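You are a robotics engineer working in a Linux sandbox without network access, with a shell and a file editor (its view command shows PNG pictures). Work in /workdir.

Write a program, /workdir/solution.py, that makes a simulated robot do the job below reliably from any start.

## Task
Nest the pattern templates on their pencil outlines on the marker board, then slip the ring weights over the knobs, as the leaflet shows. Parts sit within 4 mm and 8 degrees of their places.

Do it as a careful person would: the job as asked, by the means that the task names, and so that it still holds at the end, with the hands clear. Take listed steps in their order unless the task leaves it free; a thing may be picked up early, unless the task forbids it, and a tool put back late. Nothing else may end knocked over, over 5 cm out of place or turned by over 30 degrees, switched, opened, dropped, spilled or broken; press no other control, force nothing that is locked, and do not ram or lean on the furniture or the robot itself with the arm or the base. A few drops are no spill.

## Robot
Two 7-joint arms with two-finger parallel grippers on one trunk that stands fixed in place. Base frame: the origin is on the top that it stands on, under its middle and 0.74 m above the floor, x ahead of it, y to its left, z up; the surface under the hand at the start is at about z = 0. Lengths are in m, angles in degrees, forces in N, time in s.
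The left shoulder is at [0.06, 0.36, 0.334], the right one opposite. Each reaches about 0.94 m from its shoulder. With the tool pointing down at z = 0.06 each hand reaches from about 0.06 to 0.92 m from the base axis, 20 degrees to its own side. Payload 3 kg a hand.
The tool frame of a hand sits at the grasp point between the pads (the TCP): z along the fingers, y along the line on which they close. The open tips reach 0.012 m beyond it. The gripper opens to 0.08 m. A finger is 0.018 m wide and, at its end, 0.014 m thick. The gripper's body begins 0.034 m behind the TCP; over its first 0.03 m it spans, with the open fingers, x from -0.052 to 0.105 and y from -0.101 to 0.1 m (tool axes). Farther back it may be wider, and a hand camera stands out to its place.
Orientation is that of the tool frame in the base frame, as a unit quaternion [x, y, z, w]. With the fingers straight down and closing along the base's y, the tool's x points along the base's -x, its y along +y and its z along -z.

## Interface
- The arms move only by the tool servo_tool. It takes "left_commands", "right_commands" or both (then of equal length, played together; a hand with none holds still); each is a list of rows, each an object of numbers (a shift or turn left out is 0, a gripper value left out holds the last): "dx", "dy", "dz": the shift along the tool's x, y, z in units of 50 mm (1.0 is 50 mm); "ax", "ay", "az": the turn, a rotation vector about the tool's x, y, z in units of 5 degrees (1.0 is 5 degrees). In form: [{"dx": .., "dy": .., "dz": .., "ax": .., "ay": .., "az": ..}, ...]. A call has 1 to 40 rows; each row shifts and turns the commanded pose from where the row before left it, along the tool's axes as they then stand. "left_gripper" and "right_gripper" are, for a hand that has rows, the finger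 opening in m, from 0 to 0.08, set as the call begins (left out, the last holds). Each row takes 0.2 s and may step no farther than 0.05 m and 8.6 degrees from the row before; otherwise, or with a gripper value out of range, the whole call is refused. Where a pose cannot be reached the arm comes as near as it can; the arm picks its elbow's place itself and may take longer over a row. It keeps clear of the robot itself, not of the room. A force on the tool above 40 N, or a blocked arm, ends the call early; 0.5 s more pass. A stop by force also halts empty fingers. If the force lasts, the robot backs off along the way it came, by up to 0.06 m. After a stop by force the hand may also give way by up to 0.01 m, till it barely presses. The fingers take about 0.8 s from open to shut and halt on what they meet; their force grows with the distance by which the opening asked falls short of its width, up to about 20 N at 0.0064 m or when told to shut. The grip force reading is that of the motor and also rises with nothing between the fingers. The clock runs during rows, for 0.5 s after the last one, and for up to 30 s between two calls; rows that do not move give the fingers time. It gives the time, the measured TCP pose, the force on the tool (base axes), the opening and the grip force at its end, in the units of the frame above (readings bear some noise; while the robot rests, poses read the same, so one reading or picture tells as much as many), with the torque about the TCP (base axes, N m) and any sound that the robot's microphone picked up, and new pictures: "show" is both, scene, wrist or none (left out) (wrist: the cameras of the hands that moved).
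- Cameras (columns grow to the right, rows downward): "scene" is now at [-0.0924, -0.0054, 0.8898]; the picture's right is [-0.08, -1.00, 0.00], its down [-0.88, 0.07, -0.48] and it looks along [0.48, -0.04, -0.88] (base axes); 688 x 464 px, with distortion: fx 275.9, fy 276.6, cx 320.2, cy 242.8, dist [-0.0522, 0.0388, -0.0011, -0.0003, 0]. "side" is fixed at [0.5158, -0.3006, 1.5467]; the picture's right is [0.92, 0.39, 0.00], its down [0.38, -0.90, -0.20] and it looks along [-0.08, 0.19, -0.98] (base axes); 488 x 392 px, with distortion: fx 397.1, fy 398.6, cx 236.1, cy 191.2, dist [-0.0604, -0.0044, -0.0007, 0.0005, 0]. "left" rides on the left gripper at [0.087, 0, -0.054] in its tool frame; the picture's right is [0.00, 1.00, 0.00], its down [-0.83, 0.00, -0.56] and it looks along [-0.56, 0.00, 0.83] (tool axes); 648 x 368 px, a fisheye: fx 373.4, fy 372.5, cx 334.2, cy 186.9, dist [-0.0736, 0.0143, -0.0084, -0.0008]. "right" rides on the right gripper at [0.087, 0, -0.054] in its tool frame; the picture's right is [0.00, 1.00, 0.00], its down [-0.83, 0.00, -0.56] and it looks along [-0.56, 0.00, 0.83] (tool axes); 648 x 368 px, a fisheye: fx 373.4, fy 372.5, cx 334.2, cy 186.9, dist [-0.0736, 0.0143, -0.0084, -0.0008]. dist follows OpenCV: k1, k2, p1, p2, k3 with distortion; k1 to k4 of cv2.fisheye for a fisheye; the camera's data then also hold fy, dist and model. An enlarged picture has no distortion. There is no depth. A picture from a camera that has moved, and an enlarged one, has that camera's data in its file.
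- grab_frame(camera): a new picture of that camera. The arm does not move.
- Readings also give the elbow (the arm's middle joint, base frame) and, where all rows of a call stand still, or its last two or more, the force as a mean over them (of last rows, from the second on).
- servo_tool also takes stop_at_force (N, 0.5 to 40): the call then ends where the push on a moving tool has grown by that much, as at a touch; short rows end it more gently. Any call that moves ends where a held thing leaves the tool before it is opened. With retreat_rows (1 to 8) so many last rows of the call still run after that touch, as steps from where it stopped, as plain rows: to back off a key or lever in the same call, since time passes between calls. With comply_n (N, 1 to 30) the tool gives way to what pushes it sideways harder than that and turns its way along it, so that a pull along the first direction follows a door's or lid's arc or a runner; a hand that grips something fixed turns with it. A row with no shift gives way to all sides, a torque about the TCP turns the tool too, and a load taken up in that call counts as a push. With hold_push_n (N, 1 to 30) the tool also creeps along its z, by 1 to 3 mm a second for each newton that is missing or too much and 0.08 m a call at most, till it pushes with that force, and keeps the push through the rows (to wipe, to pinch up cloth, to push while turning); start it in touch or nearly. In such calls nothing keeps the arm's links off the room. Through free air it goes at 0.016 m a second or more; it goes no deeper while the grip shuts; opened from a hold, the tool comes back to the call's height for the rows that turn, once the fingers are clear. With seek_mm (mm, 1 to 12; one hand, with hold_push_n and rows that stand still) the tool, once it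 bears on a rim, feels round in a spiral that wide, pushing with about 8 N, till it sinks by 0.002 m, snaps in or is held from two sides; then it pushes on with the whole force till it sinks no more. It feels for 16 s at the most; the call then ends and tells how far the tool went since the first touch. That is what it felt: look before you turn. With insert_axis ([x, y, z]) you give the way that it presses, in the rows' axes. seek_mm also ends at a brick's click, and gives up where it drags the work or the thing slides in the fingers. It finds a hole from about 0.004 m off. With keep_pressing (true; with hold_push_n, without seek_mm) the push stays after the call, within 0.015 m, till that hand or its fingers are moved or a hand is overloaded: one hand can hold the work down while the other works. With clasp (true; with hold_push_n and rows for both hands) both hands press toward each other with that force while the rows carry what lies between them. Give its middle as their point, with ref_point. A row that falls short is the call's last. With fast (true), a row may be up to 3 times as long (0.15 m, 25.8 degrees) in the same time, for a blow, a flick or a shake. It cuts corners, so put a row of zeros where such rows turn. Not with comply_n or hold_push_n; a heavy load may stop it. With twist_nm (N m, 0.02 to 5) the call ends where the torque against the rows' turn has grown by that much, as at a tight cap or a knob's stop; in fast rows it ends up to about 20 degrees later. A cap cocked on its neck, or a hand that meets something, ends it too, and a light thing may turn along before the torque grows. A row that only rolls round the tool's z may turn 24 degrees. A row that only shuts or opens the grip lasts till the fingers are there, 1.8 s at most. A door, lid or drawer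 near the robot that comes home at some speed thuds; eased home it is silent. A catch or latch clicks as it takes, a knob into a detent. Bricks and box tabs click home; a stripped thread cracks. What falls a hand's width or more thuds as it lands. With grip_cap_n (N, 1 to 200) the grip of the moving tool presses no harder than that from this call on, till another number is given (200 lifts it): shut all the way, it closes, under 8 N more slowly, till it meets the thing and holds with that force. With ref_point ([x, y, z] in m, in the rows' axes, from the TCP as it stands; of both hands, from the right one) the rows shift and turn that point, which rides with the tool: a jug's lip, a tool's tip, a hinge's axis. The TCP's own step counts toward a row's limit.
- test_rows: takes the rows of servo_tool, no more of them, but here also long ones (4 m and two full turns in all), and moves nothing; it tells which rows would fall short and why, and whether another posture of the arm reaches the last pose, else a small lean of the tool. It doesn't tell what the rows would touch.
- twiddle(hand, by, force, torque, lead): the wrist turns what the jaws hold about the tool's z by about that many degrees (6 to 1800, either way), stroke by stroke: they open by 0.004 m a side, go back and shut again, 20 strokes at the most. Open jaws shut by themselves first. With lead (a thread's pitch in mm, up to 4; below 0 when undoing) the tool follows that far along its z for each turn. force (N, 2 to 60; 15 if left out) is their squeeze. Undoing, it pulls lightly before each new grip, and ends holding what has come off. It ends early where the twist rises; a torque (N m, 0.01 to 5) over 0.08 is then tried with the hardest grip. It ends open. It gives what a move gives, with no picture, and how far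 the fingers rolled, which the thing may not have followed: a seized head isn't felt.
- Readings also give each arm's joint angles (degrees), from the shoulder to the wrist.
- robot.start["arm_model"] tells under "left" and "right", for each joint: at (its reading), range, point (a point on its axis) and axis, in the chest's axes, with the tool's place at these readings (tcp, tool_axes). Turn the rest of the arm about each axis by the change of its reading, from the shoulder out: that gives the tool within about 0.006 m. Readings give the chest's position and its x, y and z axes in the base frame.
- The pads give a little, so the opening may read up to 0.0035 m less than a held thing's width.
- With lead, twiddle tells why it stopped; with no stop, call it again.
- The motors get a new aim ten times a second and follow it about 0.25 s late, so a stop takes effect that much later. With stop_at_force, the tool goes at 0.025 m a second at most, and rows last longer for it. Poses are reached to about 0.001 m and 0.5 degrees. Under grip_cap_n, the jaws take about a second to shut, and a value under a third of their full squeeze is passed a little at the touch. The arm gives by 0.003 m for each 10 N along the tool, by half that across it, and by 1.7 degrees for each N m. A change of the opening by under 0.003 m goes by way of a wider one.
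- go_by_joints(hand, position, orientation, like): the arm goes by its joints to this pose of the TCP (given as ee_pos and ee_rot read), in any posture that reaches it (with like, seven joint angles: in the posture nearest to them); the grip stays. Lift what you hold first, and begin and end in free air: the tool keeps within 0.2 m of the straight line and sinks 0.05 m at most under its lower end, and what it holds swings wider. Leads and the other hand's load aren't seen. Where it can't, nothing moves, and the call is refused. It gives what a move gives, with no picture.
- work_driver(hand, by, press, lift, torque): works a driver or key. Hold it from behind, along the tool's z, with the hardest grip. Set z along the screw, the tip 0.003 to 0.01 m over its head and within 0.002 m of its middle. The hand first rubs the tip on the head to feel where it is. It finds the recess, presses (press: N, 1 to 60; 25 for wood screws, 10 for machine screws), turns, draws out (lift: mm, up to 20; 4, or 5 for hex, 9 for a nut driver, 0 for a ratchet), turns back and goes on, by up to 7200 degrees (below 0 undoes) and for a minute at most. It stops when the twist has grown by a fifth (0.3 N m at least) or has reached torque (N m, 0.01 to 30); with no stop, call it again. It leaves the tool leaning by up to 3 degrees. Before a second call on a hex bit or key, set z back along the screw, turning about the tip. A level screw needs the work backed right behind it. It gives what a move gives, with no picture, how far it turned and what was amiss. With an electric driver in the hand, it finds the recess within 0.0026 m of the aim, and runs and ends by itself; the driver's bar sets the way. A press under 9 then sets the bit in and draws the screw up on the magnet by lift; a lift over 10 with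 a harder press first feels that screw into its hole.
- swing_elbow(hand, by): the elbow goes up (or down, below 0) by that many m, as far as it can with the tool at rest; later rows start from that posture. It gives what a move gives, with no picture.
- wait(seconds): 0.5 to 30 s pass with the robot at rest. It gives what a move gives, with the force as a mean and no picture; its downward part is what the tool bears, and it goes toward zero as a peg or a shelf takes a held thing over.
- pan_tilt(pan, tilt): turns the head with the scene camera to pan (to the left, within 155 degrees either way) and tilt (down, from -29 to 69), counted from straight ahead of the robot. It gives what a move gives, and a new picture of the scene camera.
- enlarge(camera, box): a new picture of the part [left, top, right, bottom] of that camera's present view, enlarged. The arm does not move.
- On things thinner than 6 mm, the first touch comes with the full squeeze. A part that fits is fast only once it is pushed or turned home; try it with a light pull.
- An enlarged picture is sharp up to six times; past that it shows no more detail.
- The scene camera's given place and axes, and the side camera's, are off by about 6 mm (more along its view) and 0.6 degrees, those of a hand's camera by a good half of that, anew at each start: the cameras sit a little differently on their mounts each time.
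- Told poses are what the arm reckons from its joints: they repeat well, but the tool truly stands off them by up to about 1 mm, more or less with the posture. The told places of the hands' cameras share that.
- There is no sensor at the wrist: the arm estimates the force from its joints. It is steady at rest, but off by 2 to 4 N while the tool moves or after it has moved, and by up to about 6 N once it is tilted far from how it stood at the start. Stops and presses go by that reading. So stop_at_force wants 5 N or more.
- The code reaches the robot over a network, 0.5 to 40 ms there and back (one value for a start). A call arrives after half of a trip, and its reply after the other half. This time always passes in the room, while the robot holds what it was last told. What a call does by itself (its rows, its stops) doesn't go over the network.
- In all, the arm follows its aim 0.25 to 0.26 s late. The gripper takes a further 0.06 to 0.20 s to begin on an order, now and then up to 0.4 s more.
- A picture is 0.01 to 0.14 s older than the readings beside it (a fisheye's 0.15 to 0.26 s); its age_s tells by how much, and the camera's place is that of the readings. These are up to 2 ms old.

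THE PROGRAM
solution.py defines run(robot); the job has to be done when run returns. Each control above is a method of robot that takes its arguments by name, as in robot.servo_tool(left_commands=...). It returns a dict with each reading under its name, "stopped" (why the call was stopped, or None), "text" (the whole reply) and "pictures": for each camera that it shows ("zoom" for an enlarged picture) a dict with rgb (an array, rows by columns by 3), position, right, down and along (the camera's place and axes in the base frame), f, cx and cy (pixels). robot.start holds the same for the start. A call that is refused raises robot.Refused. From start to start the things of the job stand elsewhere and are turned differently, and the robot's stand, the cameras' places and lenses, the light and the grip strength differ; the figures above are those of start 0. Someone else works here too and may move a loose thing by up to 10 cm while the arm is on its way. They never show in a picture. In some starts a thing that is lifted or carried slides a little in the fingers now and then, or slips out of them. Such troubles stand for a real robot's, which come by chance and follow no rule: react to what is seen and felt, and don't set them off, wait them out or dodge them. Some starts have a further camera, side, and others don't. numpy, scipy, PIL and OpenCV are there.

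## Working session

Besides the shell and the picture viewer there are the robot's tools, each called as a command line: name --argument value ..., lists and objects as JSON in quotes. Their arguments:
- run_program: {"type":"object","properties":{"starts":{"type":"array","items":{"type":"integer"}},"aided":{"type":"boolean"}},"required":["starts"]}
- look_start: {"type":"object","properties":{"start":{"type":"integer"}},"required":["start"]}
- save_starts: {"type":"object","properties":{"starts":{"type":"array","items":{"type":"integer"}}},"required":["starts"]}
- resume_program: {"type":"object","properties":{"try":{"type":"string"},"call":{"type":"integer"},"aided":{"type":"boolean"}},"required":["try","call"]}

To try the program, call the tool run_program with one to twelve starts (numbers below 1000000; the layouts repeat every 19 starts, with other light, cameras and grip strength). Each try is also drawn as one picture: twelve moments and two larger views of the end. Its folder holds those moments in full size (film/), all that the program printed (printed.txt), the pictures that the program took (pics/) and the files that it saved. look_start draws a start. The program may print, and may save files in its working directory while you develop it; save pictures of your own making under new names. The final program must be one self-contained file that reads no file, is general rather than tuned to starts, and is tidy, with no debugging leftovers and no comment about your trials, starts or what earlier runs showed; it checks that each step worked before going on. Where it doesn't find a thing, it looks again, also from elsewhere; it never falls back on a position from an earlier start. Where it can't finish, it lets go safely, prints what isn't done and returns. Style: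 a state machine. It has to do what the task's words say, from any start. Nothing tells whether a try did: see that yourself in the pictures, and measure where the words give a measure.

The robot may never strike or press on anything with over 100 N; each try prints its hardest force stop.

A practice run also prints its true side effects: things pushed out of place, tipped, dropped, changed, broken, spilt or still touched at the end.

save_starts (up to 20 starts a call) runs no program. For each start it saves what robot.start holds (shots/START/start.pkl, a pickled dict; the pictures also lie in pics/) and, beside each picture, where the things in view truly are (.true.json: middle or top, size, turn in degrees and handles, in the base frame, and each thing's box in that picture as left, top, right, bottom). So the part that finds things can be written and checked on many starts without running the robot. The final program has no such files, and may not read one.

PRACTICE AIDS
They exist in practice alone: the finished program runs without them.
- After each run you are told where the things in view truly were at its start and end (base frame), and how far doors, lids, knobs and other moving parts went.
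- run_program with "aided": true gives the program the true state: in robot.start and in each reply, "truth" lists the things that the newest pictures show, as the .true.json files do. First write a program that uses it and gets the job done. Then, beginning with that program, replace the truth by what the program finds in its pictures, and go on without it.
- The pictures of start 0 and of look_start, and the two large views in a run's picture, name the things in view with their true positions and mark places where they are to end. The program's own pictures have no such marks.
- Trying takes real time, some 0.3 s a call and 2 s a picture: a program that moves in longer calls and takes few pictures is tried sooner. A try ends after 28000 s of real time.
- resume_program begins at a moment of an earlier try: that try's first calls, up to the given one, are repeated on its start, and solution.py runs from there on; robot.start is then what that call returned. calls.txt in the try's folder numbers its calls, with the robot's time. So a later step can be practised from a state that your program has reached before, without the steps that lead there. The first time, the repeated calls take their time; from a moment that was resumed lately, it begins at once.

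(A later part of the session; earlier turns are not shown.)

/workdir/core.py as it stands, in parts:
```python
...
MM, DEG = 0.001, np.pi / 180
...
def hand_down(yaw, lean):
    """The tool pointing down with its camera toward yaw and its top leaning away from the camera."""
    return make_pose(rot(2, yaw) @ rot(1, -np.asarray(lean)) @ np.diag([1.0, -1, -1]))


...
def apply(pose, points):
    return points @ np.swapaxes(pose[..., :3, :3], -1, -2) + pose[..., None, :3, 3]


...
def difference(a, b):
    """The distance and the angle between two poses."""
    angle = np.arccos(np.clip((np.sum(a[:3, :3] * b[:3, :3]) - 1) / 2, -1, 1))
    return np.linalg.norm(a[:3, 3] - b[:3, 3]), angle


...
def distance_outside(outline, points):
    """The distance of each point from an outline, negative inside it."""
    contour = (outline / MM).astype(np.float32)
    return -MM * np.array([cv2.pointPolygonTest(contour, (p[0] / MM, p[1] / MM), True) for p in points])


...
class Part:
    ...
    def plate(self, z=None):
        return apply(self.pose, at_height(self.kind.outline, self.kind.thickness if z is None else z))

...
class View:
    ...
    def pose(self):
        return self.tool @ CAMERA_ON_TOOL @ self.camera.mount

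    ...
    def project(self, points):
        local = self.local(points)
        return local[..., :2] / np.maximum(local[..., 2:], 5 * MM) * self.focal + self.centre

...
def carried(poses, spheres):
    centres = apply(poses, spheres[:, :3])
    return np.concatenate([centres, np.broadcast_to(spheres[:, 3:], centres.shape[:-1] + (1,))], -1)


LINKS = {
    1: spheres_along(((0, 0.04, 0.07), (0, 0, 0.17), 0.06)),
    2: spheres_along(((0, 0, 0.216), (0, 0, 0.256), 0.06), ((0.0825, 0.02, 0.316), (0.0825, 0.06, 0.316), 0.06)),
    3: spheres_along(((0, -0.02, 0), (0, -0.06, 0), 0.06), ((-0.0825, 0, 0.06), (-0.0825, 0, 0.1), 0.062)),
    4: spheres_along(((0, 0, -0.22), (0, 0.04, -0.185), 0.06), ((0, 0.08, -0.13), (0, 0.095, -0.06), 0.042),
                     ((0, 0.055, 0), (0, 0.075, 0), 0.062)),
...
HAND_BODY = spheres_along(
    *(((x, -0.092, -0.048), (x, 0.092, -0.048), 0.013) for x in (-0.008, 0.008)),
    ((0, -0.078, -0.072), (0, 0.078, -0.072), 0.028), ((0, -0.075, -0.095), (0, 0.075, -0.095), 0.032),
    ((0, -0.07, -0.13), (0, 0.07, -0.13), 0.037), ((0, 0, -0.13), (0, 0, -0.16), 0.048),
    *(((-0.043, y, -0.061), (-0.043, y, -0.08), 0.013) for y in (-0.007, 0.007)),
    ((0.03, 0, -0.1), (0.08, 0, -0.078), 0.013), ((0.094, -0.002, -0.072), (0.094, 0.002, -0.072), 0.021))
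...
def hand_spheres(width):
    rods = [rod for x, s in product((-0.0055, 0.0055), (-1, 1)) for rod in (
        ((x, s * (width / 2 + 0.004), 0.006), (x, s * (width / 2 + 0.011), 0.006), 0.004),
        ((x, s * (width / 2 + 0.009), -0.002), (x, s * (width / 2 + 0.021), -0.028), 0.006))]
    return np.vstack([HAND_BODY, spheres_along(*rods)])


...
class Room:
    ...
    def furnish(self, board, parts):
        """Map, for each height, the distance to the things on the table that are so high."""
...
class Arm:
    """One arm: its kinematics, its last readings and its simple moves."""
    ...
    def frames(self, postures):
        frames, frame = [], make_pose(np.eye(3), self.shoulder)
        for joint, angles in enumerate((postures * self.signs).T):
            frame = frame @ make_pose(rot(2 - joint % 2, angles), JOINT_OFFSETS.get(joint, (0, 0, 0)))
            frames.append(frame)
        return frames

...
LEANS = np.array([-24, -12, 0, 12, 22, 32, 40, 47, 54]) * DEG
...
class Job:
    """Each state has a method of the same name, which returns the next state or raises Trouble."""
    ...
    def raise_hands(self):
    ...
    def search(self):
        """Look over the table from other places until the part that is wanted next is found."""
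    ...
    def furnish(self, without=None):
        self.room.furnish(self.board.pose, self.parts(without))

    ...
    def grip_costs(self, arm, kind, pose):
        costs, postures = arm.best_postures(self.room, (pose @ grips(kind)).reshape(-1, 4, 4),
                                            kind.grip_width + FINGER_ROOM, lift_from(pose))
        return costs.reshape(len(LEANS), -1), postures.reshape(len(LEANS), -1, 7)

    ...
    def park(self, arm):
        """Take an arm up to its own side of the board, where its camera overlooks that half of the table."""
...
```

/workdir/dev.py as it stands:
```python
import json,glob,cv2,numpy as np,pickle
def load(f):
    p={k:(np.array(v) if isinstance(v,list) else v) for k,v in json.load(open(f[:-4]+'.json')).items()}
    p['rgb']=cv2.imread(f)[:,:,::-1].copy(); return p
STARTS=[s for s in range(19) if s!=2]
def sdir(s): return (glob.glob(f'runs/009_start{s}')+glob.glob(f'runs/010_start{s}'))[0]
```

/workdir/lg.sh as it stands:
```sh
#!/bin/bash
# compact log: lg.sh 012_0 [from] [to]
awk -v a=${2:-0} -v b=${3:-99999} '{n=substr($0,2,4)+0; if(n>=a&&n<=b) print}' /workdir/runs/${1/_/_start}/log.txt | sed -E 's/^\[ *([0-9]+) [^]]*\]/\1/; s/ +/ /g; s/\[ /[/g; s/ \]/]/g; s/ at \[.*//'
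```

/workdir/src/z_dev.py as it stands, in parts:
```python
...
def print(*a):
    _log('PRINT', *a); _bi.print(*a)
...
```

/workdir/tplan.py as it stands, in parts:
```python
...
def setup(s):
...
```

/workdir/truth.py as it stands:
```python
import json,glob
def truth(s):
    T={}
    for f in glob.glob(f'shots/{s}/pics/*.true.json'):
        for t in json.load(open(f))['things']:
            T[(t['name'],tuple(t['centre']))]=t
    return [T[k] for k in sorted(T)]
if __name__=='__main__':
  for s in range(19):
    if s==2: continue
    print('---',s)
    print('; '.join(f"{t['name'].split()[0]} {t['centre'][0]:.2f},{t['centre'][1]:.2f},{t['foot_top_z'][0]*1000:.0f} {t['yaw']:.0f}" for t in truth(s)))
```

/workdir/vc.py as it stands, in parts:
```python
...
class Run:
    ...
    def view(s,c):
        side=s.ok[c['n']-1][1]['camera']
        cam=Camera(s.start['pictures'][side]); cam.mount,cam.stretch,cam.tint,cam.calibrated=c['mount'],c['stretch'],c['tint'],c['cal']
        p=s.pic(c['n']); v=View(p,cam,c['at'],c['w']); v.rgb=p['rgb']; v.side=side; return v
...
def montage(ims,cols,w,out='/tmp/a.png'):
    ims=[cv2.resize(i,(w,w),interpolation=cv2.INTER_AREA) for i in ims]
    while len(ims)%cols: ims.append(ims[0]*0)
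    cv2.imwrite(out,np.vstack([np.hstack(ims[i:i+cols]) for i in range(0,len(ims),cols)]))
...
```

run_program --starts '[0,5,7,8]'

```text
start 0: the program ran to its end; ended at 820 s after 556 calls; force stops 0; side effects: none; picture: runs/017_start0/film.png
truly, at the start (base frame, m): marker board middle [0.334, 0.011, 0.007], turned 165.0 degrees; pocket flap template middle [0.634, 0.416, 0.015], turned 94.0 degrees; pocket flap template middle [0.275, 0.268, 0.021], turned 90.0 degrees; diamond gusset template middle [0.271, -0.285, 0.021], turned -4.0 degrees; vent gusset template middle [0.177, -0.43, 0.015], turned 125.0 degrees; vent gusset template middle [0.277, -0.423, 0.021], turned 57.0 degrees; pocket flap template middle [0.362, 0.422, 0.021], turned 90.0 degrees; pocket flap template middle [0.362, 0.268, 0.021], turned -90.0 degrees; cuff template middle [0.368, -0.272, 0.021], turned -90.0 degrees; zip guard template middle [0.587, -0.449, 0.015], turned 87.0 degrees; placket template middle [0.457, -0.268, 0.021], turned -90.0 degrees; sleeve tab template middle [0.4, -0.544, 0.015], turned -161.0 degrees; ring weight middle [0.453, 0.459, 0.013], turned -90.0 degrees; ring weight middle [0.267, 0.449, 0.013], turned -86.0 degrees; ring weight middle [0.464, 0.56, 0.007], turned -76.0 degrees; ring weight middle [0.452, 0.371, 0.013], turned 1.0 degrees
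truly, at the end (base frame, m): marker board middle [0.334, 0.011, 0.007], turned 165.0 degrees; pocket flap template middle [0.42, 0.073, 0.024], turned -15.0 degrees; pocket flap template middle [0.405, 0.015, 0.024], turned 166.0 degrees; diamond gusset template middle [0.347, 0.062, 0.024], turned 166.0 degrees; vent gusset template middle [0.229, 0.092, 0.024], turned 166.0 degrees; vent gusset template middle [0.466, 0.03, 0.024], turned -14.0 degrees; pocket flap template middle [0.273, 0.049, 0.024], turned 165.0 degrees; pocket flap template middle [0.288, 0.108, 0.024], turned -15.0 degrees; cuff template middle [0.369, -0.039, 0.024], turned 166.0 degrees; zip guard template middle [0.236, -0.005, 0.024], turned 165.0 degrees; placket template middle [0.361, -0.092, 0.024], turned 165.0 degrees; sleeve tab template middle [0.236, -0.059, 0.024], turned 165.0 degrees; ring weight middle [0.287, 0.108, 0.02], turned 166.0 degrees; ring weight middle [0.273, 0.049, 0.02], turned -110.0 degrees; ring weight middle [0.405, 0.014, 0.02], turned -69.0 degrees; ring weight middle [0.42, 0.074, 0.02], turned -63.0 degrees
CARRY: the right arm did not finish its move (stopped (right hand): the held thing left the tool; the commanded pose is now the measured one)
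CARRY: the right arm did not finish its move (stopped (right hand): the held thing left the tool; the commanded pose is now the measured one)
CARRY: the left arm did not finish its move (stopped (left hand): the held thing left the tool; the commanded pose is now the measured one)
SURVEY: the left arm did not finish its move (stopped (left hand): the held thing left the tool; the commanded pose is now the measured one)
SET_DOWN: the ring weight has shifted in the fingers
All parts are in place.

start 5: the program ran to its end; ended at 493 s after 358 calls; force stops 0; side effects: none; picture: runs/017_start5/film.png
truly, at the start (base frame, m): marker board middle [0.331, 0.159, 0.007], turned -92.0 degrees; pocket flap template middle [0.225, 0.572, 0.021], turned -90.0 degrees; pocket flap template middle [0.225, 0.418, 0.021], turned 90.0 degrees; diamond gusset template middle [0.108, -0.099, 0.015], turned 7.0 degrees; vent gusset template middle [0.572, -0.203, 0.015], turned -163.0 degrees; vent gusset template middle [0.221, -0.301, 0.021], turned -127.0 degrees; pocket flap template middle [0.312, 0.572, 0.021], turned 90.0 degrees; pocket flap template middle [0.349, 0.412, 0.021], turned -92.0 degrees; cuff template middle [0.318, -0.122, 0.021], turned -90.0 degrees; zip guard template middle [0.106, -0.229, 0.015], turned 95.0 degrees; placket template middle [0.407, -0.118, 0.021], turned -90.0 degrees; sleeve tab template middle [0.407, -0.272, 0.021], turned -90.0 degrees; ring weight middle [0.396, 0.719, 0.007], turned 160.0 degrees; ring weight middle [0.119, 0.585, 0.007], turned -13.0 degrees; ring weight middle [0.564, 0.602, 0.007], turned -167.0 degrees; ring weight middle [0.415, 0.399, 0.013], turned 89.0 degrees
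truly, at the end (base frame, m): marker board middle [0.331, 0.159, 0.007], turned -92.0 degrees; pocket flap template middle [0.313, 0.228, 0.024], turned -92.0 degrees; pocket flap template middle [0.225, 0.418, 0.021], turned 90.0 degrees; diamond gusset template middle [0.279, 0.161, 0.024], turned -2.0 degrees; vent gusset template middle [0.285, 0.284, 0.024], turned 89.0 degrees; vent gusset template middle [0.274, 0.039, 0.024], turned -92.0 degrees; pocket flap template middle [0.251, 0.23, 0.024], turned 87.0 degrees; pocket flap template middle [0.246, 0.094, 0.024], turned 88.0 degrees; cuff template middle [0.318, -0.122, 0.021], turned -90.0 degrees; zip guard template middle [0.106, -0.229, 0.015], turned 95.0 degrees; placket template middle [0.407, -0.118, 0.021], turned -90.0 degrees; sleeve tab template middle [0.407, -0.272, 0.021], turned -90.0 degrees; ring weight middle [0.396, 0.719, 0.007], turned 160.0 degrees; ring weight middle [0.119, 0.585, 0.007], turned -13.0 degrees; ring weight middle [0.564, 0.602, 0.007], turned -167.0 degrees; ring weight middle [0.415, 0.399, 0.013], turned 89.0 degrees
SET_DOWN: the vent gusset has shifted in the fingers
APPROACH: it found no way there; nothing moved
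APPROACH: it found no way there; nothing moved
APPROACH: it found no way there; nothing moved
APPROACH: it found no way there; nothing moved
Not done: pocket flap (step 4), zip guard (step 5), cuff (step 5), sleeve tab (step 6), placket (step 6), ring weight (step 7), ring weight (step 7), ring weight (step 7), ring weight (step 7), ring weight (step 7)

start 7: the program ran to its end; ended at 656 s after 461 calls; force stops 0; side effects: none; picture: runs/017_start7/film.png
truly, at the start (base frame, m): marker board middle [0.337, 0.166, 0.007], turned -92.0 degrees; pocket flap template middle [0.225, 0.572, 0.021], turned -90.0 degrees; pocket flap template middle [0.087, 0.54, 0.015], turned -87.0 degrees; diamond gusset template middle [0.11, -0.066, 0.015], turned 143.0 degrees; vent gusset template middle [0.198, -0.181, 0.021], turned -50.0 degrees; vent gusset template middle [0.525, -0.376, 0.015], turned 111.0 degrees; pocket flap template middle [0.312, 0.572, 0.021], turned 90.0 degrees; pocket flap template middle [0.388, 0.449, 0.021], turned 89.0 degrees; cuff template middle [0.318, -0.122, 0.021], turned -90.0 degrees; zip guard template middle [0.314, -0.297, 0.021], turned 176.0 degrees; placket template middle [0.407, -0.118, 0.021], turned -90.0 degrees; sleeve tab template middle [0.407, -0.272, 0.021], turned -90.0 degrees; ring weight middle [0.574, 0.575, 0.007], turned -25.0 degrees; ring weight middle [0.361, 0.721, 0.007], turned -140.0 degrees; ring weight middle [0.232, 0.4, 0.013], turned 130.0 degrees; ring weight middle [0.508, 0.464, 0.007], turned 169.0 degrees
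truly, at the end (base frame, m): marker board middle [0.337, 0.166, 0.007], turned -92.0 degrees; pocket flap template middle [0.318, 0.235, 0.024], turned -92.0 degrees; pocket flap template middle [0.313, 0.098, 0.024], turned -92.0 degrees; diamond gusset template middle [0.286, 0.167, 0.024], turned 88.0 degrees; vent gusset template middle [0.281, 0.045, 0.024], turned -93.0 degrees; vent gusset template middle [0.29, 0.289, 0.024], turned 89.0 degrees; pocket flap template middle [0.252, 0.101, 0.024], turned 89.0 degrees; pocket flap template middle [0.256, 0.237, 0.024], turned 88.0 degrees; cuff template middle [0.379, 0.21, 0.024], turned -92.0 degrees; zip guard template middle [0.374, 0.074, 0.024], turned -92.0 degrees; placket template middle [0.431, 0.214, 0.024], turned -92.0 degrees; sleeve tab template middle [0.426, 0.086, 0.024], turned -92.0 degrees; ring weight middle [0.252, 0.101, 0.02], turned 163.0 degrees; ring weight middle [0.313, 0.098, 0.02], turned -41.0 degrees; ring weight middle [0.318, 0.236, 0.02], turned 139.0 degrees; ring weight middle [0.255, 0.237, 0.02], turned 88.0 degrees
APPROACH: the cuff is not where it was
All parts are in place.

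start 8: the program ran to its end; ended at 629 s after 425 calls; force stops 0; side effects: none; picture: runs/017_start8/film.png
truly, at the start (base frame, m): marker board middle [0.361, -0.087, 0.007], turned -89.0 degrees; pocket flap template middle [0.275, 0.322, 0.021], turned -90.0 degrees; pocket flap template middle [0.336, 0.146, 0.021], turned 34.0 degrees; diamond gusset template middle [0.175, -0.197, 0.015], turned 177.0 degrees; vent gusset template middle [0.372, -0.651, 0.015], turned -11.0 degrees; vent gusset template middle [0.211, -0.591, 0.015], turned -134.0 degrees; pocket flap template middle [0.362, 0.322, 0.021], turned 90.0 degrees; pocket flap template middle [0.179, 0.002, 0.015], turned 89.0 degrees; cuff template middle [0.368, -0.372, 0.021], turned -90.0 degrees; zip guard template middle [0.558, -0.413, 0.015], turned 85.0 degrees; placket template middle [0.457, -0.368, 0.021], turned -90.0 degrees; sleeve tab template middle [0.571, -0.559, 0.015], turned 79.0 degrees; ring weight middle [0.165, 0.219, 0.007], turned -34.0 degrees; ring weight middle [0.605, 0.413, 0.007], turned -13.0 degrees; ring weight middle [0.513, 0.442, 0.007], turned 92.0 degrees; ring weight middle [0.462, 0.182, 0.013], turned 60.0 degrees
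truly, at the end (base frame, m): marker board middle [0.361, -0.087, 0.007], turned -89.0 degrees; pocket flap template middle [0.342, -0.155, 0.024], turned -89.0 degrees; pocket flap template middle [0.277, -0.02, 0.024], turned 92.0 degrees; diamond gusset template middle [0.309, -0.088, 0.024], turned -178.0 degrees; vent gusset template middle [0.306, 0.034, 0.024], turned 92.0 degrees; vent gusset template middle [0.313, -0.21, 0.024], turned -89.0 degrees; pocket flap template middle [0.338, -0.018, 0.024], turned -88.0 degrees; pocket flap template middle [0.281, -0.157, 0.024], turned 91.0 degrees; cuff template middle [0.4, -0.04, 0.024], turned -89.0 degrees; zip guard template middle [0.403, -0.176, 0.024], turned -89.0 degrees; placket template middle [0.452, -0.033, 0.024], turned -88.0 degrees; sleeve tab template middle [0.455, -0.161, 0.024], turned -89.0 degrees; ring weight middle [0.4, -0.039, 0.02], turned -13.0 degrees; ring weight middle [0.281, -0.157, 0.02], turned -102.0 degrees; ring weight middle [0.341, -0.155, 0.02], turned 14.0 degrees; ring weight middle [0.277, -0.02, 0.02], turned 11.0 degrees
All parts are in place.
```

```bash
cd /workdir; mkdir -p keep; cp core.py keep/core_017.py; cat > ctx.sh <<'E'
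#!/bin/bash
# context round each trouble
/workdir/lg.sh $1 | grep -v "recognise\|^[0-9]* [A-Z_]*$\| board v\|arrival\|SEAT.*misfit\|NONE$\|servo_tool stopped" | grep -B${2:-3} -A${3:-3} "PRINT [A-Z_]*:" | cut -c1-${4:-150}
E
chmod +x ctx.sh; ./ctx.sh 017_0 3 5; ./ctx.sh 017_5 6 2 | head -40
```

```text
136 measure v136 vent gusset [0.96, 0.79] face 1.00 d [-0.87 1.2 -0.] [0. -0. -0.01]
140 go_by_joints stopped (right hand): the held thing left the tool; the commanded pose is now the measured one []
140 go right [451.98 -102.23 95.09] [35. 15. 2. 139. -43. 34. -50.] dq 124.3
140 PRINT CARRY: the right arm did not finish its move (stopped (right hand): the held thing left the tool; the commanded pose is now the measured one
143 go right [379.74 -370. 439.27] [-4. -29. 2. 129. 0. 101. -2.] dq 0.3
150 board [333.8 10.41 0.] [0. 0. 165.05] leaflet [538. 7. 0.] [0. 0. 0.] table [746. 624.] 2
160 measure v160 vent gusset [0.93, 0.05] face 1.00 d [0.16 -0.15 3.] [-0. 0. -0.11]
160 LOOSE 14 ['cuff', 'diam', 'plac', 'pock', 'pock', 'ring', 'ring', 'ring', 'ring', 'ring', 'slee', 'vent', 'vent', 'zip ']
161 go right [348.61 30.44 228.88] [54. 14. -0. 113. 0. 83. 0.] dq 2.0
--
172 REFUSED go_by_joints it found no way there; nothing moved [460.72 -0.54 85.89] [34. 27. 4. 119. 22. 49. 39.]
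173 go_by_joints stopped (right hand): the held thing left the tool; the commanded pose is now the measured one []
173 go right [456.52 -289.99 101.78] [77. 18. -60. 146. 5. 39. 6.] dq 23.4
173 PRINT CARRY: the right arm did not finish its move (stopped (right hand): the held thing left the tool; the commanded pose is now the measured one
176 go right [372.48 -370. 439.27] [-4. -30. 2. 130. -0. 101. -2.] dq 0.2
183 board [335.45 9.96 0.] [0. 0. 165.57] leaflet [538. 9. 0.] [0. 0. 0.] table [746. 624.] 2
193 measure v193 vent gusset [0.93, 0.0] face 1.00 d [0.31 0.57 3.] [-0. 0. -1.77]
193 LOOSE 14 ['cuff', 'diam', 'plac', 'pock', 'pock', 'ring', 'ring', 'ring', 'ring', 'ring', 'slee', 'vent', 'vent', 'zip ']
194 go right [350.33 29.94 228.88] [53. 14. 0. 113. -0. 83. 0.] dq 2.1
--
438 measure v438 ring weight [0.95] face 1.00 d [0.3 -0.63 -0.] [-0. 0. 0.]
442 go_by_joints stopped (left hand): the held thing left the tool; the commanded pose is now the measured one ['heard: thud']
442 go left [564.42 448.21 121.35] [13. 14. -21. 145. 4. 6. 45.] dq 2.1
442 PRINT CARRY: the left arm did not finish its move (stopped (left hand): the held thing left the tool; the commanded pose is now the measured one)
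445 go_by_joints stopped (left hand): the held thing left the tool; the commanded pose is now the measured one []
445 go left [378.37 390. 439.27] [-10. -29. 5. 129. -0. 101. -7.] dq 94.6
445 PRINT SURVEY: the left arm did not finish its move (stopped (left hand): the held thing left the tool; the commanded pose is now the measured one)
448 go left [396.87 390. 439.27] [-10. -26. 5. 126. -0. 100. -6.] dq 0.9
455 board [337.69 10.49 0.] [0. 0. 165.17] leaflet [538. 7. 0.] [0. 0. 0.] table [746. 624.] 2
459 measure v459 ring weight [1.0] face 1.00 d [3.18 0.75 -3.] [-0. 0. 0.]
463 LOOSE 3 ['ring', 'ring', 'ring']
464 go left [353.18 -9.01 228.88] [52. 12. -0. 116. 0. 82. 0.] dq 1.7
--
490 measure v490 ring weight [0.95] face 1.00 d [0.04 0.39 -0.] [-0. 0. 0.]
494 go left [272.53 47.9 72.3] [60. 16. 2. 140. -22. 53. -15.] dq 1.9
496 load v496 sup 0.58 d [0.23 0.11 0.01] [-0. -0. 0.]
496 PRINT SET_DOWN: the ring weight has shifted in the fingers
499 go left [412.11 298.59 75.5] [10. 15. -0. 141. -0. 56. -0.] dq 0.4
501 load v501 sup 0.77 d [-0.58 -0.2 -0.02] [0. -0.01 -0.]
501 LOAD vs goal [-0.59 0.88 52.78] [-0.02 0.23 -0.18] misfit 1.13 w 40.3 F 0.1
505 go left [348.79 -9.3 228.88] [52. 12. -0. 117. 0. 81. 0.] dq 1.6
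508 PLAN ring weight right cost 0.52 lean 12 from [411.63 298.67 6.] to [272.48 47.99] slot [62. 50. -1. 87. -0. 31. -178.]
143 SETTLE True 3 [-0.06 -0.47 0.48] [0.11 -0.01 -0.03] h 0.4
147 PLAN vent gusset right cost 3.85 lean 40 from [218.66 -303.62 6.] to [273.21 34.38] slot [2. -2. 26. 170. -12. 50. -4.]
149 go right [218.66 -303.62 75.45] [2. -2. 26. 170. -12. 50. -4.] dq 1.3
151 measure v151 vent gusset [0.95, 0.11] face 1.00 d [2.26 0.19 0.] [-0. 0. 0.08]
155 go right [273.34 34.93 75.5] [61. 30. 4. 116. -10. 73. -6.] dq 1.3
157 load v157 sup 0.00 d [-0. -0. -0.] [0. 0. -0.]
157 PRINT SET_DOWN: the vent gusset has shifted in the fingers
160 go right [494.81 -323.65 75.5] [18. 26. -5. 125. -23. 65. -20.] dq 0.5
162 load v162 sup 0.00 d [-0. 0. 0.] [0. 0. 0.]
--
233 REFUSED go_by_joints it found no way there; nothing moved [225.13 418.77 75.25] [-142. 61. 79. 170. -62. 71. 62.]
234 go left [232.79 350.87 71.84] [-92. 31. 68. 162. -21. 62. 40.] dq 1.0
234 REFUSED go_by_joints it found no way there; nothing moved [225.13 418.77 75.25] [-142. 61. 79. 170. -62. 71. 62.]
235 go left [215.04 375.74 70.92] [-117. 47. 74. 166. -42. 67. 52.] dq 2.9
235 REFUSED go_by_joints it found no way there; nothing moved [225.13 418.77 75.25] [-142. 61. 79. 170. -62. 71. 62.]
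235 REFUSED go_by_joints it found no way there; nothing moved [216.96 392.12 72.2] [-129. 52. 76. 168. -51. 68. 56.]
235 PRINT APPROACH: it found no way there; nothing moved
238 go left [326.1 465.59 194.43] [-51. -2. 29. 143. -0. 85. 2.] dq 6.5
239 go left [374.75 542. 439.27] [-36. -23. 10. 124. -6. 97. -28.] dq 0.6
--
267 REFUSED go_by_joints it found no way there; nothing moved [225.13 418.77 75.25] [-142. 61. 79. 170. -62. 71. 62.]
267 REFUSED go_by_joints it found no way there; nothing moved [234.62 517.14 78.73] [-147. 56. 82. 162. -62. 71. 56.]
268 go left [232.63 566.56 86.43] [-150. 54. 84. 158. -61. 70. 53.] dq 3.1
268 REFUSED go_by_joints it found no way there; nothing moved [234.62 517.14 78.73] [-147. 56. 82. 162. -62. 71. 56.]
269 go left [234.15 542.17 81.88] [-148. 54. 83. 160. -60. 69. 54.] dq 2.7
269 REFUSED go_by_joints it found no way there; nothing moved [234.62 517.14 78.73] [-147. 56. 82. 162. -62. 71. 56.]
269 PRINT APPROACH: it found no way there; nothing moved
272 go left [290.27 635.24 93.12] [-141. 48. 83. 152. -70. 60. 71.] dq 3.4
273 go left [347.82 401.98 333.14] [-25. -18. 18. 136. -0. 103. -26.] dq 0.2
--
304 go left [292.94 497.27 88.13] [-143. 62. 81. 161. -60. 64. 87.] dq 3.7
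304 REFUSED go_by_joints it found no way there; nothing moved [225.13 418.77 75.25] [-142. 61. 79. 170. -62. 71. 62.]
304 REFUSED go_by_joints it found no way there; nothing moved [259.54 455.99 79.39] [-142. 60. 80. 166. -60. 66. 74.]
304 REFUSED go_by_joints it found no way there; nothing moved [276.25 476.08 83.05] [-142. 59. 80. 163. -59. 64. 80.]
305 go left [284.45 486.46 85.31] [-142. 59. 81. 162. -58. 62. 83.] dq 3.2
305 REFUSED go_by_joints it found no way there; nothing moved [276.25 476.08 83.05] [-142. 59. 80. 163. -59. 64. 80.]
305 PRINT APPROACH: it found no way there; nothing moved
308 go left [471.23 547.14 254.16] [-81. -5. 64. 133. -19. 65. -38.] dq 4.1
309 go left [401.66 540. 439.27] [-33. -19. 8. 121. -6. 97. -25.] dq 0.2
--
```

View /workdir/runs/017_start0/film.png

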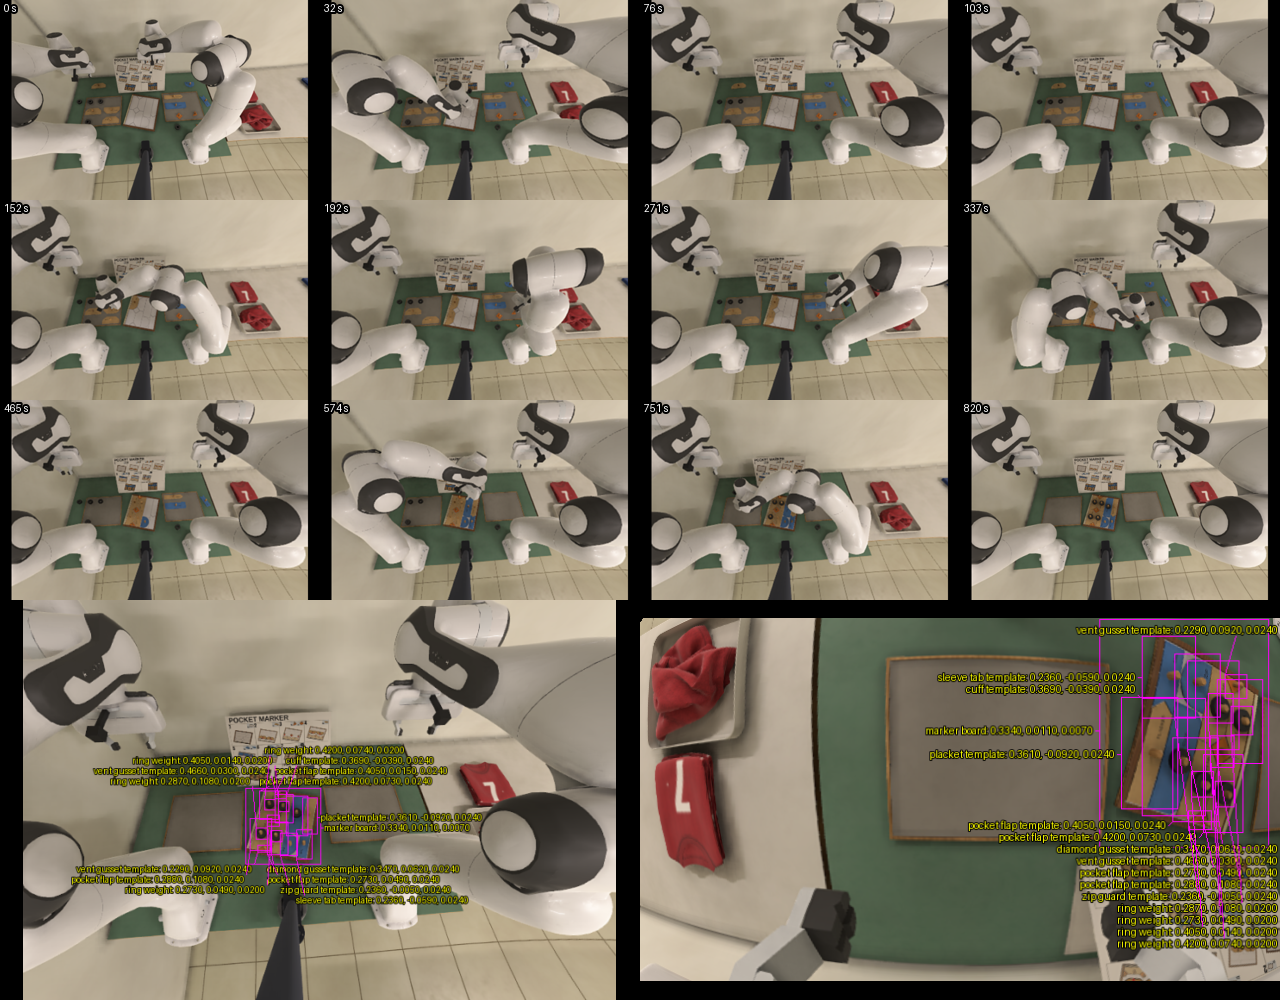

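```bash
cd /workdir && cat > tref.py <<'E'
from vc import *
class F: pass
rows=[]
for d in sorted(glob.glob('runs/01[3-9]_start*/rec.pkl')+glob.glob('runs/0[2-9]?_start*/rec.pkl')):
    st,rec,_=pickle.load(open(d,'rb')); r=F(); r.start=st
    if not st.get('pictures'): continue
    A={s:Arm(r,s) for s in('left','right')}; cur={s:A[s].posture for s in A}
    for name,k,rep in rec:
        if name=='go_by_joints':
            a=A[k['hand']]; q=np.radians(k['like']); fr=a.frames(q)
            ds=[]
            for j in(4,5):
                sp=carried(fr[j],LINKS[j]*(1,a.mirror,1,1)); p=sp[:,:3]-a.shoulder
                ds.append((np.hypot(np.hypot(p[:,0],p[:,1]),np.maximum(p[:,2],0))-sp[:,3]).min()*1000)
            sp=carried(fr[-1],HAND_BODY); p=sp[:,:3]-a.shoulder; ds.append((np.hypot(p[:,0],p[:,1])-sp[:,3]).min()*1000)
            rows.append((isinstance(rep,str),d[5:-8],k['hand'][0],np.round(k['like']).astype(int),np.degrees(np.abs(q-cur[k['hand']]).max()),np.round(ds)))
        if not isinstance(rep,str) and 'left_joint angles' in rep: cur={s:np.radians(rep[s+'_joint angles']) for s in A}
print('refused short hops')
seen=set()
for r in rows:
    if r[0] and r[4]<30 and tuple(r[3]) not in seen: seen.add(tuple(r[3])); print(*r[1:4],round(r[4]),r[5])
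print('accepted nearest')
for r in sorted([r for r in rows if not r[0]],key=lambda r:r[5][:2].min())[:12]: print(*r[1:4],round(r[4]),r[5])
E
python3 tref.py; grep -v "^===" /tmp/tplan.txt | wc -l;  sed -E 's/^(=== start [0-9]+).*/\1/; s/ +/ /g' /tmp/tplan.txt | awk '/===|TROUBLE|missing|SPARE/ || ($0 ~ /cost ([5-9]|[1-9][0-9])\./)' | cut -c1-130
```

```text
refused short hops
017_start5 l [-142   61   79  170  -62   71   62] 26 [101. 174. 119.]
017_start5 l [-129   52   76  168  -51   68   56] 13 [126. 182. 119.]
017_start5 l [-147   56   82  162  -62   71   56] 8 [143. 223. 163.]
017_start5 l [-142   60   80  166  -60   66   74] 12 [128. 202. 170.]
017_start5 l [-142   59   80  163  -59   64   80] 6 [141. 216. 190.]
017_start5 l [-136   44   84  171  -52   61   49] 15 [112. 173. 115.]
017_start5 l [-136   37   86  168  -49   59   44] 7 [133. 193. 134.]
017_start5 l [-136   35   87  167  -48   59   43] 2 [138. 198. 139.]
accepted nearest
017_start0 r [ 61 -13 -76 170 -47  40  -2] 72 [122. 180. 176.]
013_start7 l [-130    8   64  167  142  -12   55] 110 [205. 131. 125.]
015_start1 r [-86  -3  17 170 -37  30 -23] 28 [133. 178. 176.]
013_start1 r [ 25 -11 -60 171 -33  29   1] 52 [139. 177. 178.]
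013_start7 l [-94  -3  59 166 139 -11  46] 22 [209. 142. 158.]
015_start1 r [  0  -3 -45 169 -37  43 -12] 37 [142. 186. 164.]
017_start5 l [-136   33   87  166  -47   59   42] 4 [142. 203. 145.]
017_start5 l [-142   59   81  162  -58   62   83] 3 [147. 223. 196.]
017_start0 r [ 13  -1 -19 168 -36  32 -20] 55 [148. 192. 192.]
017_start5 l [-117   47   74  166  -42   67   52] 25 [149. 194. 126.]
013_start7 l [-116    2   65  164  141   -3   45] 12 [216. 150. 170.]
017_start5 l [-137   31   88  164  -47   59   40] 170 [152. 214. 158.]
64
=== start 0
vent gu r [ 0.174 -0.426] cost 8.4 lean 54 slot [-11 6 -6 167 -11 60 -2] [ 63 41 -2 101 22 89 15] 2 [0.09 0.08] 0.9 0.4
missing ring weight
=== start 1
missing ring weight
=== start 3
missing ring weight
=== start 4
TROUBLE no grip for the vent gusset is clear [array([ 0.104, -0.468])]
missing ring weight
=== start 5
pocket l [0.225 0.418] cost 5.7 lean 32 slot [ 78 49 -87 171 69 78 -22] [ 53 11 3 150 -46 43 -25] 3 [0.13 0.11 0.08] 1.7 5.3
TROUBLE no free way for the left arm [array([ 0.106, -0.229])]
missing ring weight
=== start 6
zip gua r [ 0.075 -0.234] cost 8.3 lean 54 slot [ 3 14 63 168 -8 60 15] [-37 63 63 142 -4 14 81] 2 [0.11 0.1 0.08] 0.8 0.7
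missing ring weight
=== start 7
pocket l [0.087 0.54 ] cost 5.0 lean 40 slot [-11 -1 -59 170 -24 51 -5] [ 54 13 -20 149 59 52 21] 1 [0.13 0.08] 0.8 0.3
missing ring weight
=== start 8
missing ring weight
=== start 9
pocket l [0.225 0.418] cost 5.6 lean 40 slot [-36 -1 10 169 12 51 3] [ 62 10 3 153 -59 47 -22] 1 [0.08 0.08] 0.8 0.3
missing ring weight
=== start 10
missing ring weight
=== start 11
pocket l [0.095 0.528] cost 5.8 lean 40 slot [-133 -1 56 169 0 51 -1] [ -4 5 49 164 35 47 16] 3 [0.08 0.08] 0.9 0.3
=== start 12
missing vent gusset
TROUBLE no grip for the sleeve tab is clear [array([ 0.171, -0.419])]
ring we l [0.281 0.465] cost 6.8 lean 40 slot [ 34 3 -43 167 -50 44 -15] [ 55 29 2 123 -64 47 -41] 2 [0.07 0.07] 0.5 0.4
=== start 13
vent gu r [ 0.119 -0.468] cost 7.3 lean 54 slot [-38 6 -19 168 0 60 -2] [ 25 20 -2 140 9 73 3] 2 [0.08] 0.7 0.2
ring we l [0.317 0.478] cost 6.4 lean -24 slot [ 84 37 -67 170 60 17 63] [ 61 33 -4 112 38 45 -128] 3 [0.1 0.21 0.07] 0.5 1.1
missing ring weight
=== start 14
vent gu r [ 0.17 -0.298] cost 7.6 lean 54 slot [ 7 5 9 168 11 60 2] [ 58 42 4 99 -10 93 -5] 2 [0.08] 0.9 0.2
TROUBLE no grip for the vent gusset is clear [array([ 0.139, -0.449])]
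=== start 15
=== start 16
=== start 17
vent gu r [ 0.1 -0.244] cost 11.2 lean 54 SPARE [ 0.393 -0.523] [ 57 6 11 168 0 60 1] [ 74 55 -65 154 4 29 -66] 3 [0.15 0.09 0.08]
TROUBLE no free way for the right arm [array([0.618, 0.187])]
TROUBLE no free way for the right arm [array([0.618, 0.187])]
=== start 18
sleeve r [ 0.137 -0.233] cost 8.2 lean 47 slot [-73 66 71 168 -56 76 65] [ 53 32 19 117 -19 80 -1] 3 [0.12 0.12 0.08] 1.1 2.1
```

```bash
cd /workdir && cat > thard.py <<'E'
from tplan import *
import core
core.COLUMN_RADIUS=float(sys.argv[1])
for s,xy in((4,(.104,-.468)),(12,(.171,-.419)),(14,(.139,-.449)),(14,(.17,-.298)),(17,(.1,-.244)),(13,(.119,-.468)),(0,(.174,-.426)),(6,(.075,-.234)),(5,(.106,-.229)),(18,(.137,-.233))):
    J=setup(s); J.raise_hands(); J.parked=set(); J.furnish()
    for a in J.arms: J.park(a)
    p=min(J.loose,key=lambda p:np.linalg.norm(p.pose[:2,3]-xy)); arm=J.arms[1]
    order=[sl.kind for sl in J.board.slots]; J.loose=[x for x in J.loose if order.index(x.kind)>=order.index(p.kind)]
    print('==',s,p.kind.name,p.pose[:3,3],'r',np.linalg.norm(p.pose[:2,3]-arm.shoulder[:2]).round(3),'near',[(x.kind.name[:4],round(difference(x.pose,p.pose)[0],3)) for x in J.loose if x is not p and difference(x.pose,p.pose)[0]<.16],'tray',min(distance_outside(t,[p.pose[:2,3]])[0] for t in J.room.trays).round(3))
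    J.furnish(without=p)
    for arm in J.arms:
        c,q=J.grip_costs(arm,p.kind,p.pose)
        print('  ',arm.side,[(round(LEANS[i]/DEG),int(np.isfinite(c[i]).sum()),round(float(c[i].min()),1)) for i in range(len(LEANS)) if np.isfinite(c[i]).any()])
print(np.degrees(arm.lowest),np.degrees(arm.highest))
E
python3 thard.py 0.094 | sed 's/np.float64//g'
```

```text
== 4 vent gusset [ 0.104 -0.468  0.   ] r 0.116 near [] tray 0.129
   left []
   right [(54, 6, 2.5)]
== 12 sleeve tab [ 0.171 -0.419  0.   ] r 0.126 near [('ring', (0.153))] tray 0.049
   left []
   right [(-24, 8, 8.8), (54, 6, 1.9)]
== 14 vent gusset [ 0.139 -0.449  0.   ] r 0.118 near [('vent', (0.153)), ('ring', (0.137))] tray 0.081
   left []
   right [(54, 6, 2.0)]
== 14 vent gusset [ 0.17  -0.298  0.   ] r 0.126 near [('vent', (0.153))] tray 0.05
   left [(-24, 6, 4.0), (47, 1, 4.7), (54, 8, 1.4)]
   right [(-24, 8, 8.8), (47, 1, 5.5), (54, 8, 1.4)]
== 17 vent gusset [ 0.1   -0.244  0.   ] r 0.123 near [] tray 0.081
   left [(54, 5, 1.7)]
   right [(54, 6, 1.4)]
== 13 vent gusset [ 0.119 -0.468  0.   ] r 0.123 near [] tray 0.102
   left []
   right [(54, 10, 1.4)]
== 0 vent gusset [ 0.174 -0.426  0.   ] r 0.132 near [('vent', (0.105))] tray 0.048
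   left []
   right [(47, 8, 3.0), (54, 2, 2.0)]
== 6 zip guard [ 0.075 -0.234  0.   ] r 0.127 near [] tray 0.156
   left [(-24, 1, 5.2), (47, 1, 2.6), (54, 5, 2.0)]
   right [(-24, 4, 8.7), (47, 2, 5.9), (54, 6, 1.7)]
== 5 zip guard [ 0.106 -0.229  0.   ] r 0.139 near [] tray 0.075
   left [(-24, 9, 1.3), (40, 4, 2.0), (47, 9, 0.9), (54, 4, 1.6)]
   right [(-24, 3, 7.3), (-12, 6, 8.3), (40, 3, 6.0), (47, 8, 1.9), (54, 5, 0.9)]
== 18 sleeve tab [ 0.137 -0.233  0.   ] r 0.148 near [] tray 0.092
   left [(-24, 10, 0.5), (32, 3, 1.8), (40, 12, 0.8), (47, 12, 0.7), (54, 9, 0.8)]
   right [(-24, 3, 7.2), (-12, 9, 7.1), (40, 10, 2.7), (47, 12, 0.9), (54, 10, 0.5)]
[-164.  -99. -164.    6. -164.  -33. -209.] [164.  99. 164. 174. 164. 179. 119.]
```

```bash
cd /workdir && cat > /tmp/exp.py <<'E'
def run(robot):
    import re
    J = Job(robot); J.raise_hands(); first = True
    for arm in J.arms:
        def P(b, r, z, lean=54):
            T = hand_down((b + 180) * DEG, lean * DEG); T[:3, 3] = (*(arm.shoulder[:2] + r * np.array([np.cos(b * DEG), np.sin(b * DEG)])), z); return T
        for b in (-100, -70, -40, 0, 40, 70, 100):
            out = []
            for z in (0.022, 0.075):
                legs = [P(0, .3, .3), P(b / 2, .25, .2), P(b, .2, .12), P(b, .15, z)] + [P(b, r, z) for r in np.arange(.134, .08, -.002)]
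                r = robot.test_rows(**arm.rows([(T, 10) for T in legs]))
                if first: print({k: v for k, v in r.items() if k != 'text'}.keys(), r['text'][:700]); first = False
                m = re.search(r'rows? (\d+)', r['text']); k = int(m.group(1))
                T = legs[k - 2]; sp = carried(T, hand_spheres(0.08))
                out.append((round(134 - 2 * (k - 6)), round(1000 * (np.linalg.norm(sp[:, :2] - arm.shoulder[:2], axis=1) - sp[:, 3]).min()), r['text'][m.end():m.end() + 70].replace('\n', ' ')))
            print(arm.side, b, out)
E
cat core.py /tmp/exp.py > solution.py
```

```text
(no output)
```

run_program --starts '[14]' --aided true

```text
start 14: the program ran to its end; ended at 6 s after 32 calls; force stops 0; side effects: none; picture: runs/018_start14/film.png
truly, at the start (base frame, m): marker board middle [0.365, -0.093, 0.007], turned -89.0 degrees; pocket flap template middle [0.275, 0.322, 0.021], turned -90.0 degrees; pocket flap template middle [0.275, 0.168, 0.021], turned 90.0 degrees; diamond gusset template middle [0.408, -0.542, 0.021], turned -175.0 degrees; vent gusset template middle [0.139, -0.453, 0.015], turned 91.0 degrees; vent gusset template middle [0.166, -0.3, 0.015], turned 23.0 degrees; pocket flap template middle [0.362, 0.322, 0.021], turned 90.0 degrees; pocket flap template middle [0.156, 0.221, 0.015], turned 88.0 degrees; cuff template middle [0.368, -0.372, 0.021], turned -90.0 degrees; zip guard template middle [0.613, -0.404, 0.015], turned 30.0 degrees; placket template middle [0.457, -0.368, 0.021], turned -90.0 degrees; sleeve tab template middle [0.315, -0.642, 0.015], turned 171.0 degrees; ring weight middle [0.597, 0.205, 0.007], turned 127.0 degrees; ring weight middle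 [0.441, 0.189, 0.013], turned -1.0 degrees; ring weight middle [0.371, 0.472, 0.007], turned 81.0 degrees; ring weight middle [0.149, 0.055, 0.007], turned 157.0 degrees
truly, at the end (base frame, m): marker board middle [0.365, -0.093, 0.007], turned -89.0 degrees; pocket flap template middle [0.275, 0.322, 0.021], turned -90.0 degrees; pocket flap template middle [0.275, 0.168, 0.021], turned 90.0 degrees; diamond gusset template middle [0.408, -0.542, 0.021], turned -175.0 degrees; vent gusset template middle [0.139, -0.453, 0.015], turned 91.0 degrees; vent gusset template middle [0.166, -0.3, 0.015], turned 23.0 degrees; pocket flap template middle [0.362, 0.322, 0.021], turned 90.0 degrees; pocket flap template middle [0.156, 0.221, 0.015], turned 88.0 degrees; cuff template middle [0.368, -0.372, 0.021], turned -90.0 degrees; zip guard template middle [0.613, -0.404, 0.015], turned 30.0 degrees; placket template middle [0.457, -0.368, 0.021], turned -90.0 degrees; sleeve tab template middle [0.315, -0.642, 0.015], turned 171.0 degrees; ring weight middle [0.597, 0.205, 0.007], turned 127.0 degrees; ring weight middle [0.441, 0.189, 0.013], turned -1.0 degrees; ring weight middle [0.371, 0.472, 0.007], turned 81.0 degrees; ring weight middle [0.149, 0.055, 0.007], turned 157.0 degrees
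6, 7, 8, 9, 10, 11, 12, 13, 14, 15, 16, 17, 18, 19, 20, 21, 22'), (140, 232, ', 4, 5, 6, 7, 8, 9, 10, 11, 12, 13, 14, 15, 16, 17, 18, 19, 20, 21, 22')]
left -70 [(118, 100, ', 15, 16, 17, 18, 19, 20, 21, 22, 23, 24, 25, 26, 27, 28, 29, 30, 31, '), (110, 92, ', 19, 20, 21, 22, 23, 24, 25, 26, 27, 28, 29, 30, 31, 32 (row 18: the ')]
left -40 [(118, 100, ', 15, 16, 17, 18, 19, 20, 21, 22, 23, 24, 25, 26, 27, 28, 29, 30, 31, '), (110, 92, ', 19, 20, 21, 22, 23, 24, 25, 26, 27, 28, 29, 30, 31, 32 (row 18: the ')]
left 0 [(116, 98, ', 16, 17, 18, 19, 20, 21, 22, 23, 24, 25, 26, 27, 28, 29, 30, 31, 32 ('), (108, 90, ', 20, 21, 22, 23, 24, 25, 26, 27, 28, 29, 30, 31, 32 (row 19: the arm ')]
left 40 [(112, 94, ', 18, 19, 20, 21, 22, 23, 24, 25, 26, 27, 28, 29, 30, 31, 32 (row 17: '), (104, 86, ', 22, 23, 24, 25, 26, 27, 28, 29, 30, 31, 32 (row 21: the arm would me')]
left 70 [(108, 90, ', 20, 21, 22, 23, 24, 25, 26, 27, 28, 29, 30, 31, 32 (row 19: the arm '), (100, 82, ', 24, 25, 26, 27, 28, 29, 30, 31, 32 (row 23: the arm would meet the r')]
left 100 [(104, 86, ', 22, 23, 24, 25, 26, 27, 28, 29, 30, 31, 32 (row 21: the arm would me'), (118, 100, ', 15, 16, 17, 18, 19, 20, 21, 22, 23, 24, 25, 26, 27, 28, 29, 30, 31, ')]
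right -100 [(104, 86, ', 22, 23, 24, 25, 26, 27, 28, 29, 30, 31, 32 (row 21: the arm would me'), (120, 102, ', 14, 15, 16, 17, 18, 19, 20, 21, 22, 23, 24, 25, 26, 27, 28, 29, 30, ')]
right -70 [(108, 90, ', 20, 21, 22, 23, 24, 25, 26, 27, 28, 29, 30, 31, 32 (row 19: the arm '), (100, 82, ', 24, 25, 26, 27, 28, 29, 30, 31, 32 (row 23: the arm would meet the r')]
right -40 [(112, 94, ', 18, 19, 20, 21, 22, 23, 24, 25, 26, 27, 28, 29, 30, 31, 32 (row 17: '), (104, 86, ', 22, 23, 24, 25, 26, 27, 28, 29, 30, 31, 32 (row 21: the arm would me')]
right 0 [(116, 98, ', 16, 17, 18, 19, 20, 21, 22, 23, 24, 25, 26, 27, 28, 29, 30, 31, 32 ('), (110, 92, ', 19, 20, 21, 22, 23, 24, 25, 26, 27, 28, 29, 30, 31, 32 (row 18: the ')]
right 40 [(120, 102, ', 14, 15, 16, 17, 18, 19, 20, 21, 22, 23, 24, 25, 26, 27, 28, 29, 30, '), (110, 92, ', 19, 20, 21, 22, 23, 24, 25, 26, 27, 28, 29, 30, 31, 32 (row 18: the ')]
right 70 [(118, 100, ', 15, 16, 17, 18, 19, 20, 21, 22, 23, 24, 25, 26, 27, 28, 29, 30, 31, '), (110, 92, ', 19, 20, 21, 22, 23, 24, 25, 26, 27, 28, 29, 30, 31, 32 (row 18: the ')]
right 100 [(140, 232, ', 4, 5, 6, 7, 8, 9, 10, 11, 12, 13, 14, 15, 16, 17, 18, 19, 20, 21, 22'), (140, 232, ', 4, 5, 6, 7, 8, 9, 10, 11, 12, 13, 14, 15, 16, 17, 18, 19, 20, 21, 22')]
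```

```bash
cd /workdir && python3 - <<'E'
s=open('tref.py').read()
s=s.replace("            sp=carried(fr[-1],HAND_BODY)","""            sp=np.vstack([carried(fr[j],LINKS[j]*(1,a.mirror,1,1)) for j in(4,5)]); ds=[ds[0]]+[1000*(np.linalg.norm(sp[:,:3]-apply(fr[0],np.array([[0,y,0]])),axis=1)-sp[:,3]).min() for y in(.07,-.07)]
            sp=carried(fr[-1],HAND_BODY)""").replace("r[5][:2].min())[:12]","r[5][1:3].min())[:8]")
open('tref.py','w').write(s)
E
python3 tref.py; python3 vc.py 017_5 157 162 017_0 496 >/dev/null 2>&1 || python3 - <<'E'
import sys; sys.argv=['x']
from vc import *
ims=[]
for r,n in(('017_5',151),('017_5',157),('017_0',496)):
    R=Run(r); c=[c for c in R.cases if c['n']==n][0]; v=R.view(c); im=v.rgb[:,:,::-1].copy()
    cv2.drawContours(im,cv2.findContours(v.clear,cv2.RETR_LIST,1)[0],-1,(255,0,255),1); cv2.polylines(im,[np.round(v.project(P(c['args'][0]).plate())).astype(np.int32)],True,(255,255,0),1); ims.append(im)
montage(ims,3,420)
E
```

```text
refused short hops
017_start5 l [-142   61   79  170  -62   71   62] 26 [101. 171.  32. 119.]
017_start5 l [-129   52   76  168  -51   68   56] 13 [126. 195.  57. 119.]
017_start5 l [-147   56   82  162  -62   71   56] 8 [143. 212.  74. 163.]
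017_start5 l [-142   60   80  166  -60   66   74] 12 [128. 198.  59. 170.]
017_start5 l [-142   59   80  163  -59   64   80] 6 [141. 210.  72. 190.]
017_start5 l [-136   44   84  171  -52   61   49] 15 [112. 180.  47. 115.]
017_start5 l [-136   37   86  168  -49   59   44] 7 [133. 200.  68. 134.]
017_start5 l [-136   35   87  167  -48   59   43] 2 [138. 205.  73. 139.]
accepted nearest
017_start0 r [ 61 -13 -76 170 -47  40  -2] 72 [122. 182.  74. 176.]
017_start5 l [-136   33   87  166  -47   59   42] 4 [142. 209.  78. 145.]
017_start5 l [-142   59   81  162  -58   62   83] 3 [147. 216.  79. 196.]
017_start5 l [-117   47   74  166  -42   67   52] 25 [149. 218.  81. 126.]
017_start5 l [-143   62   81  161  -60   64   87] 132 [153. 221.  84. 203.]
013_start7 l [-130    8   64  167  142  -12   55] 110 [205. 190.  86. 125.]
017_start5 l [-148   54   83  160  -60   69   54] 3 [154. 222.  86. 177.]
017_start5 l [-137   31   88  164  -47   59   40] 170 [152. 218.  88. 158.]
```

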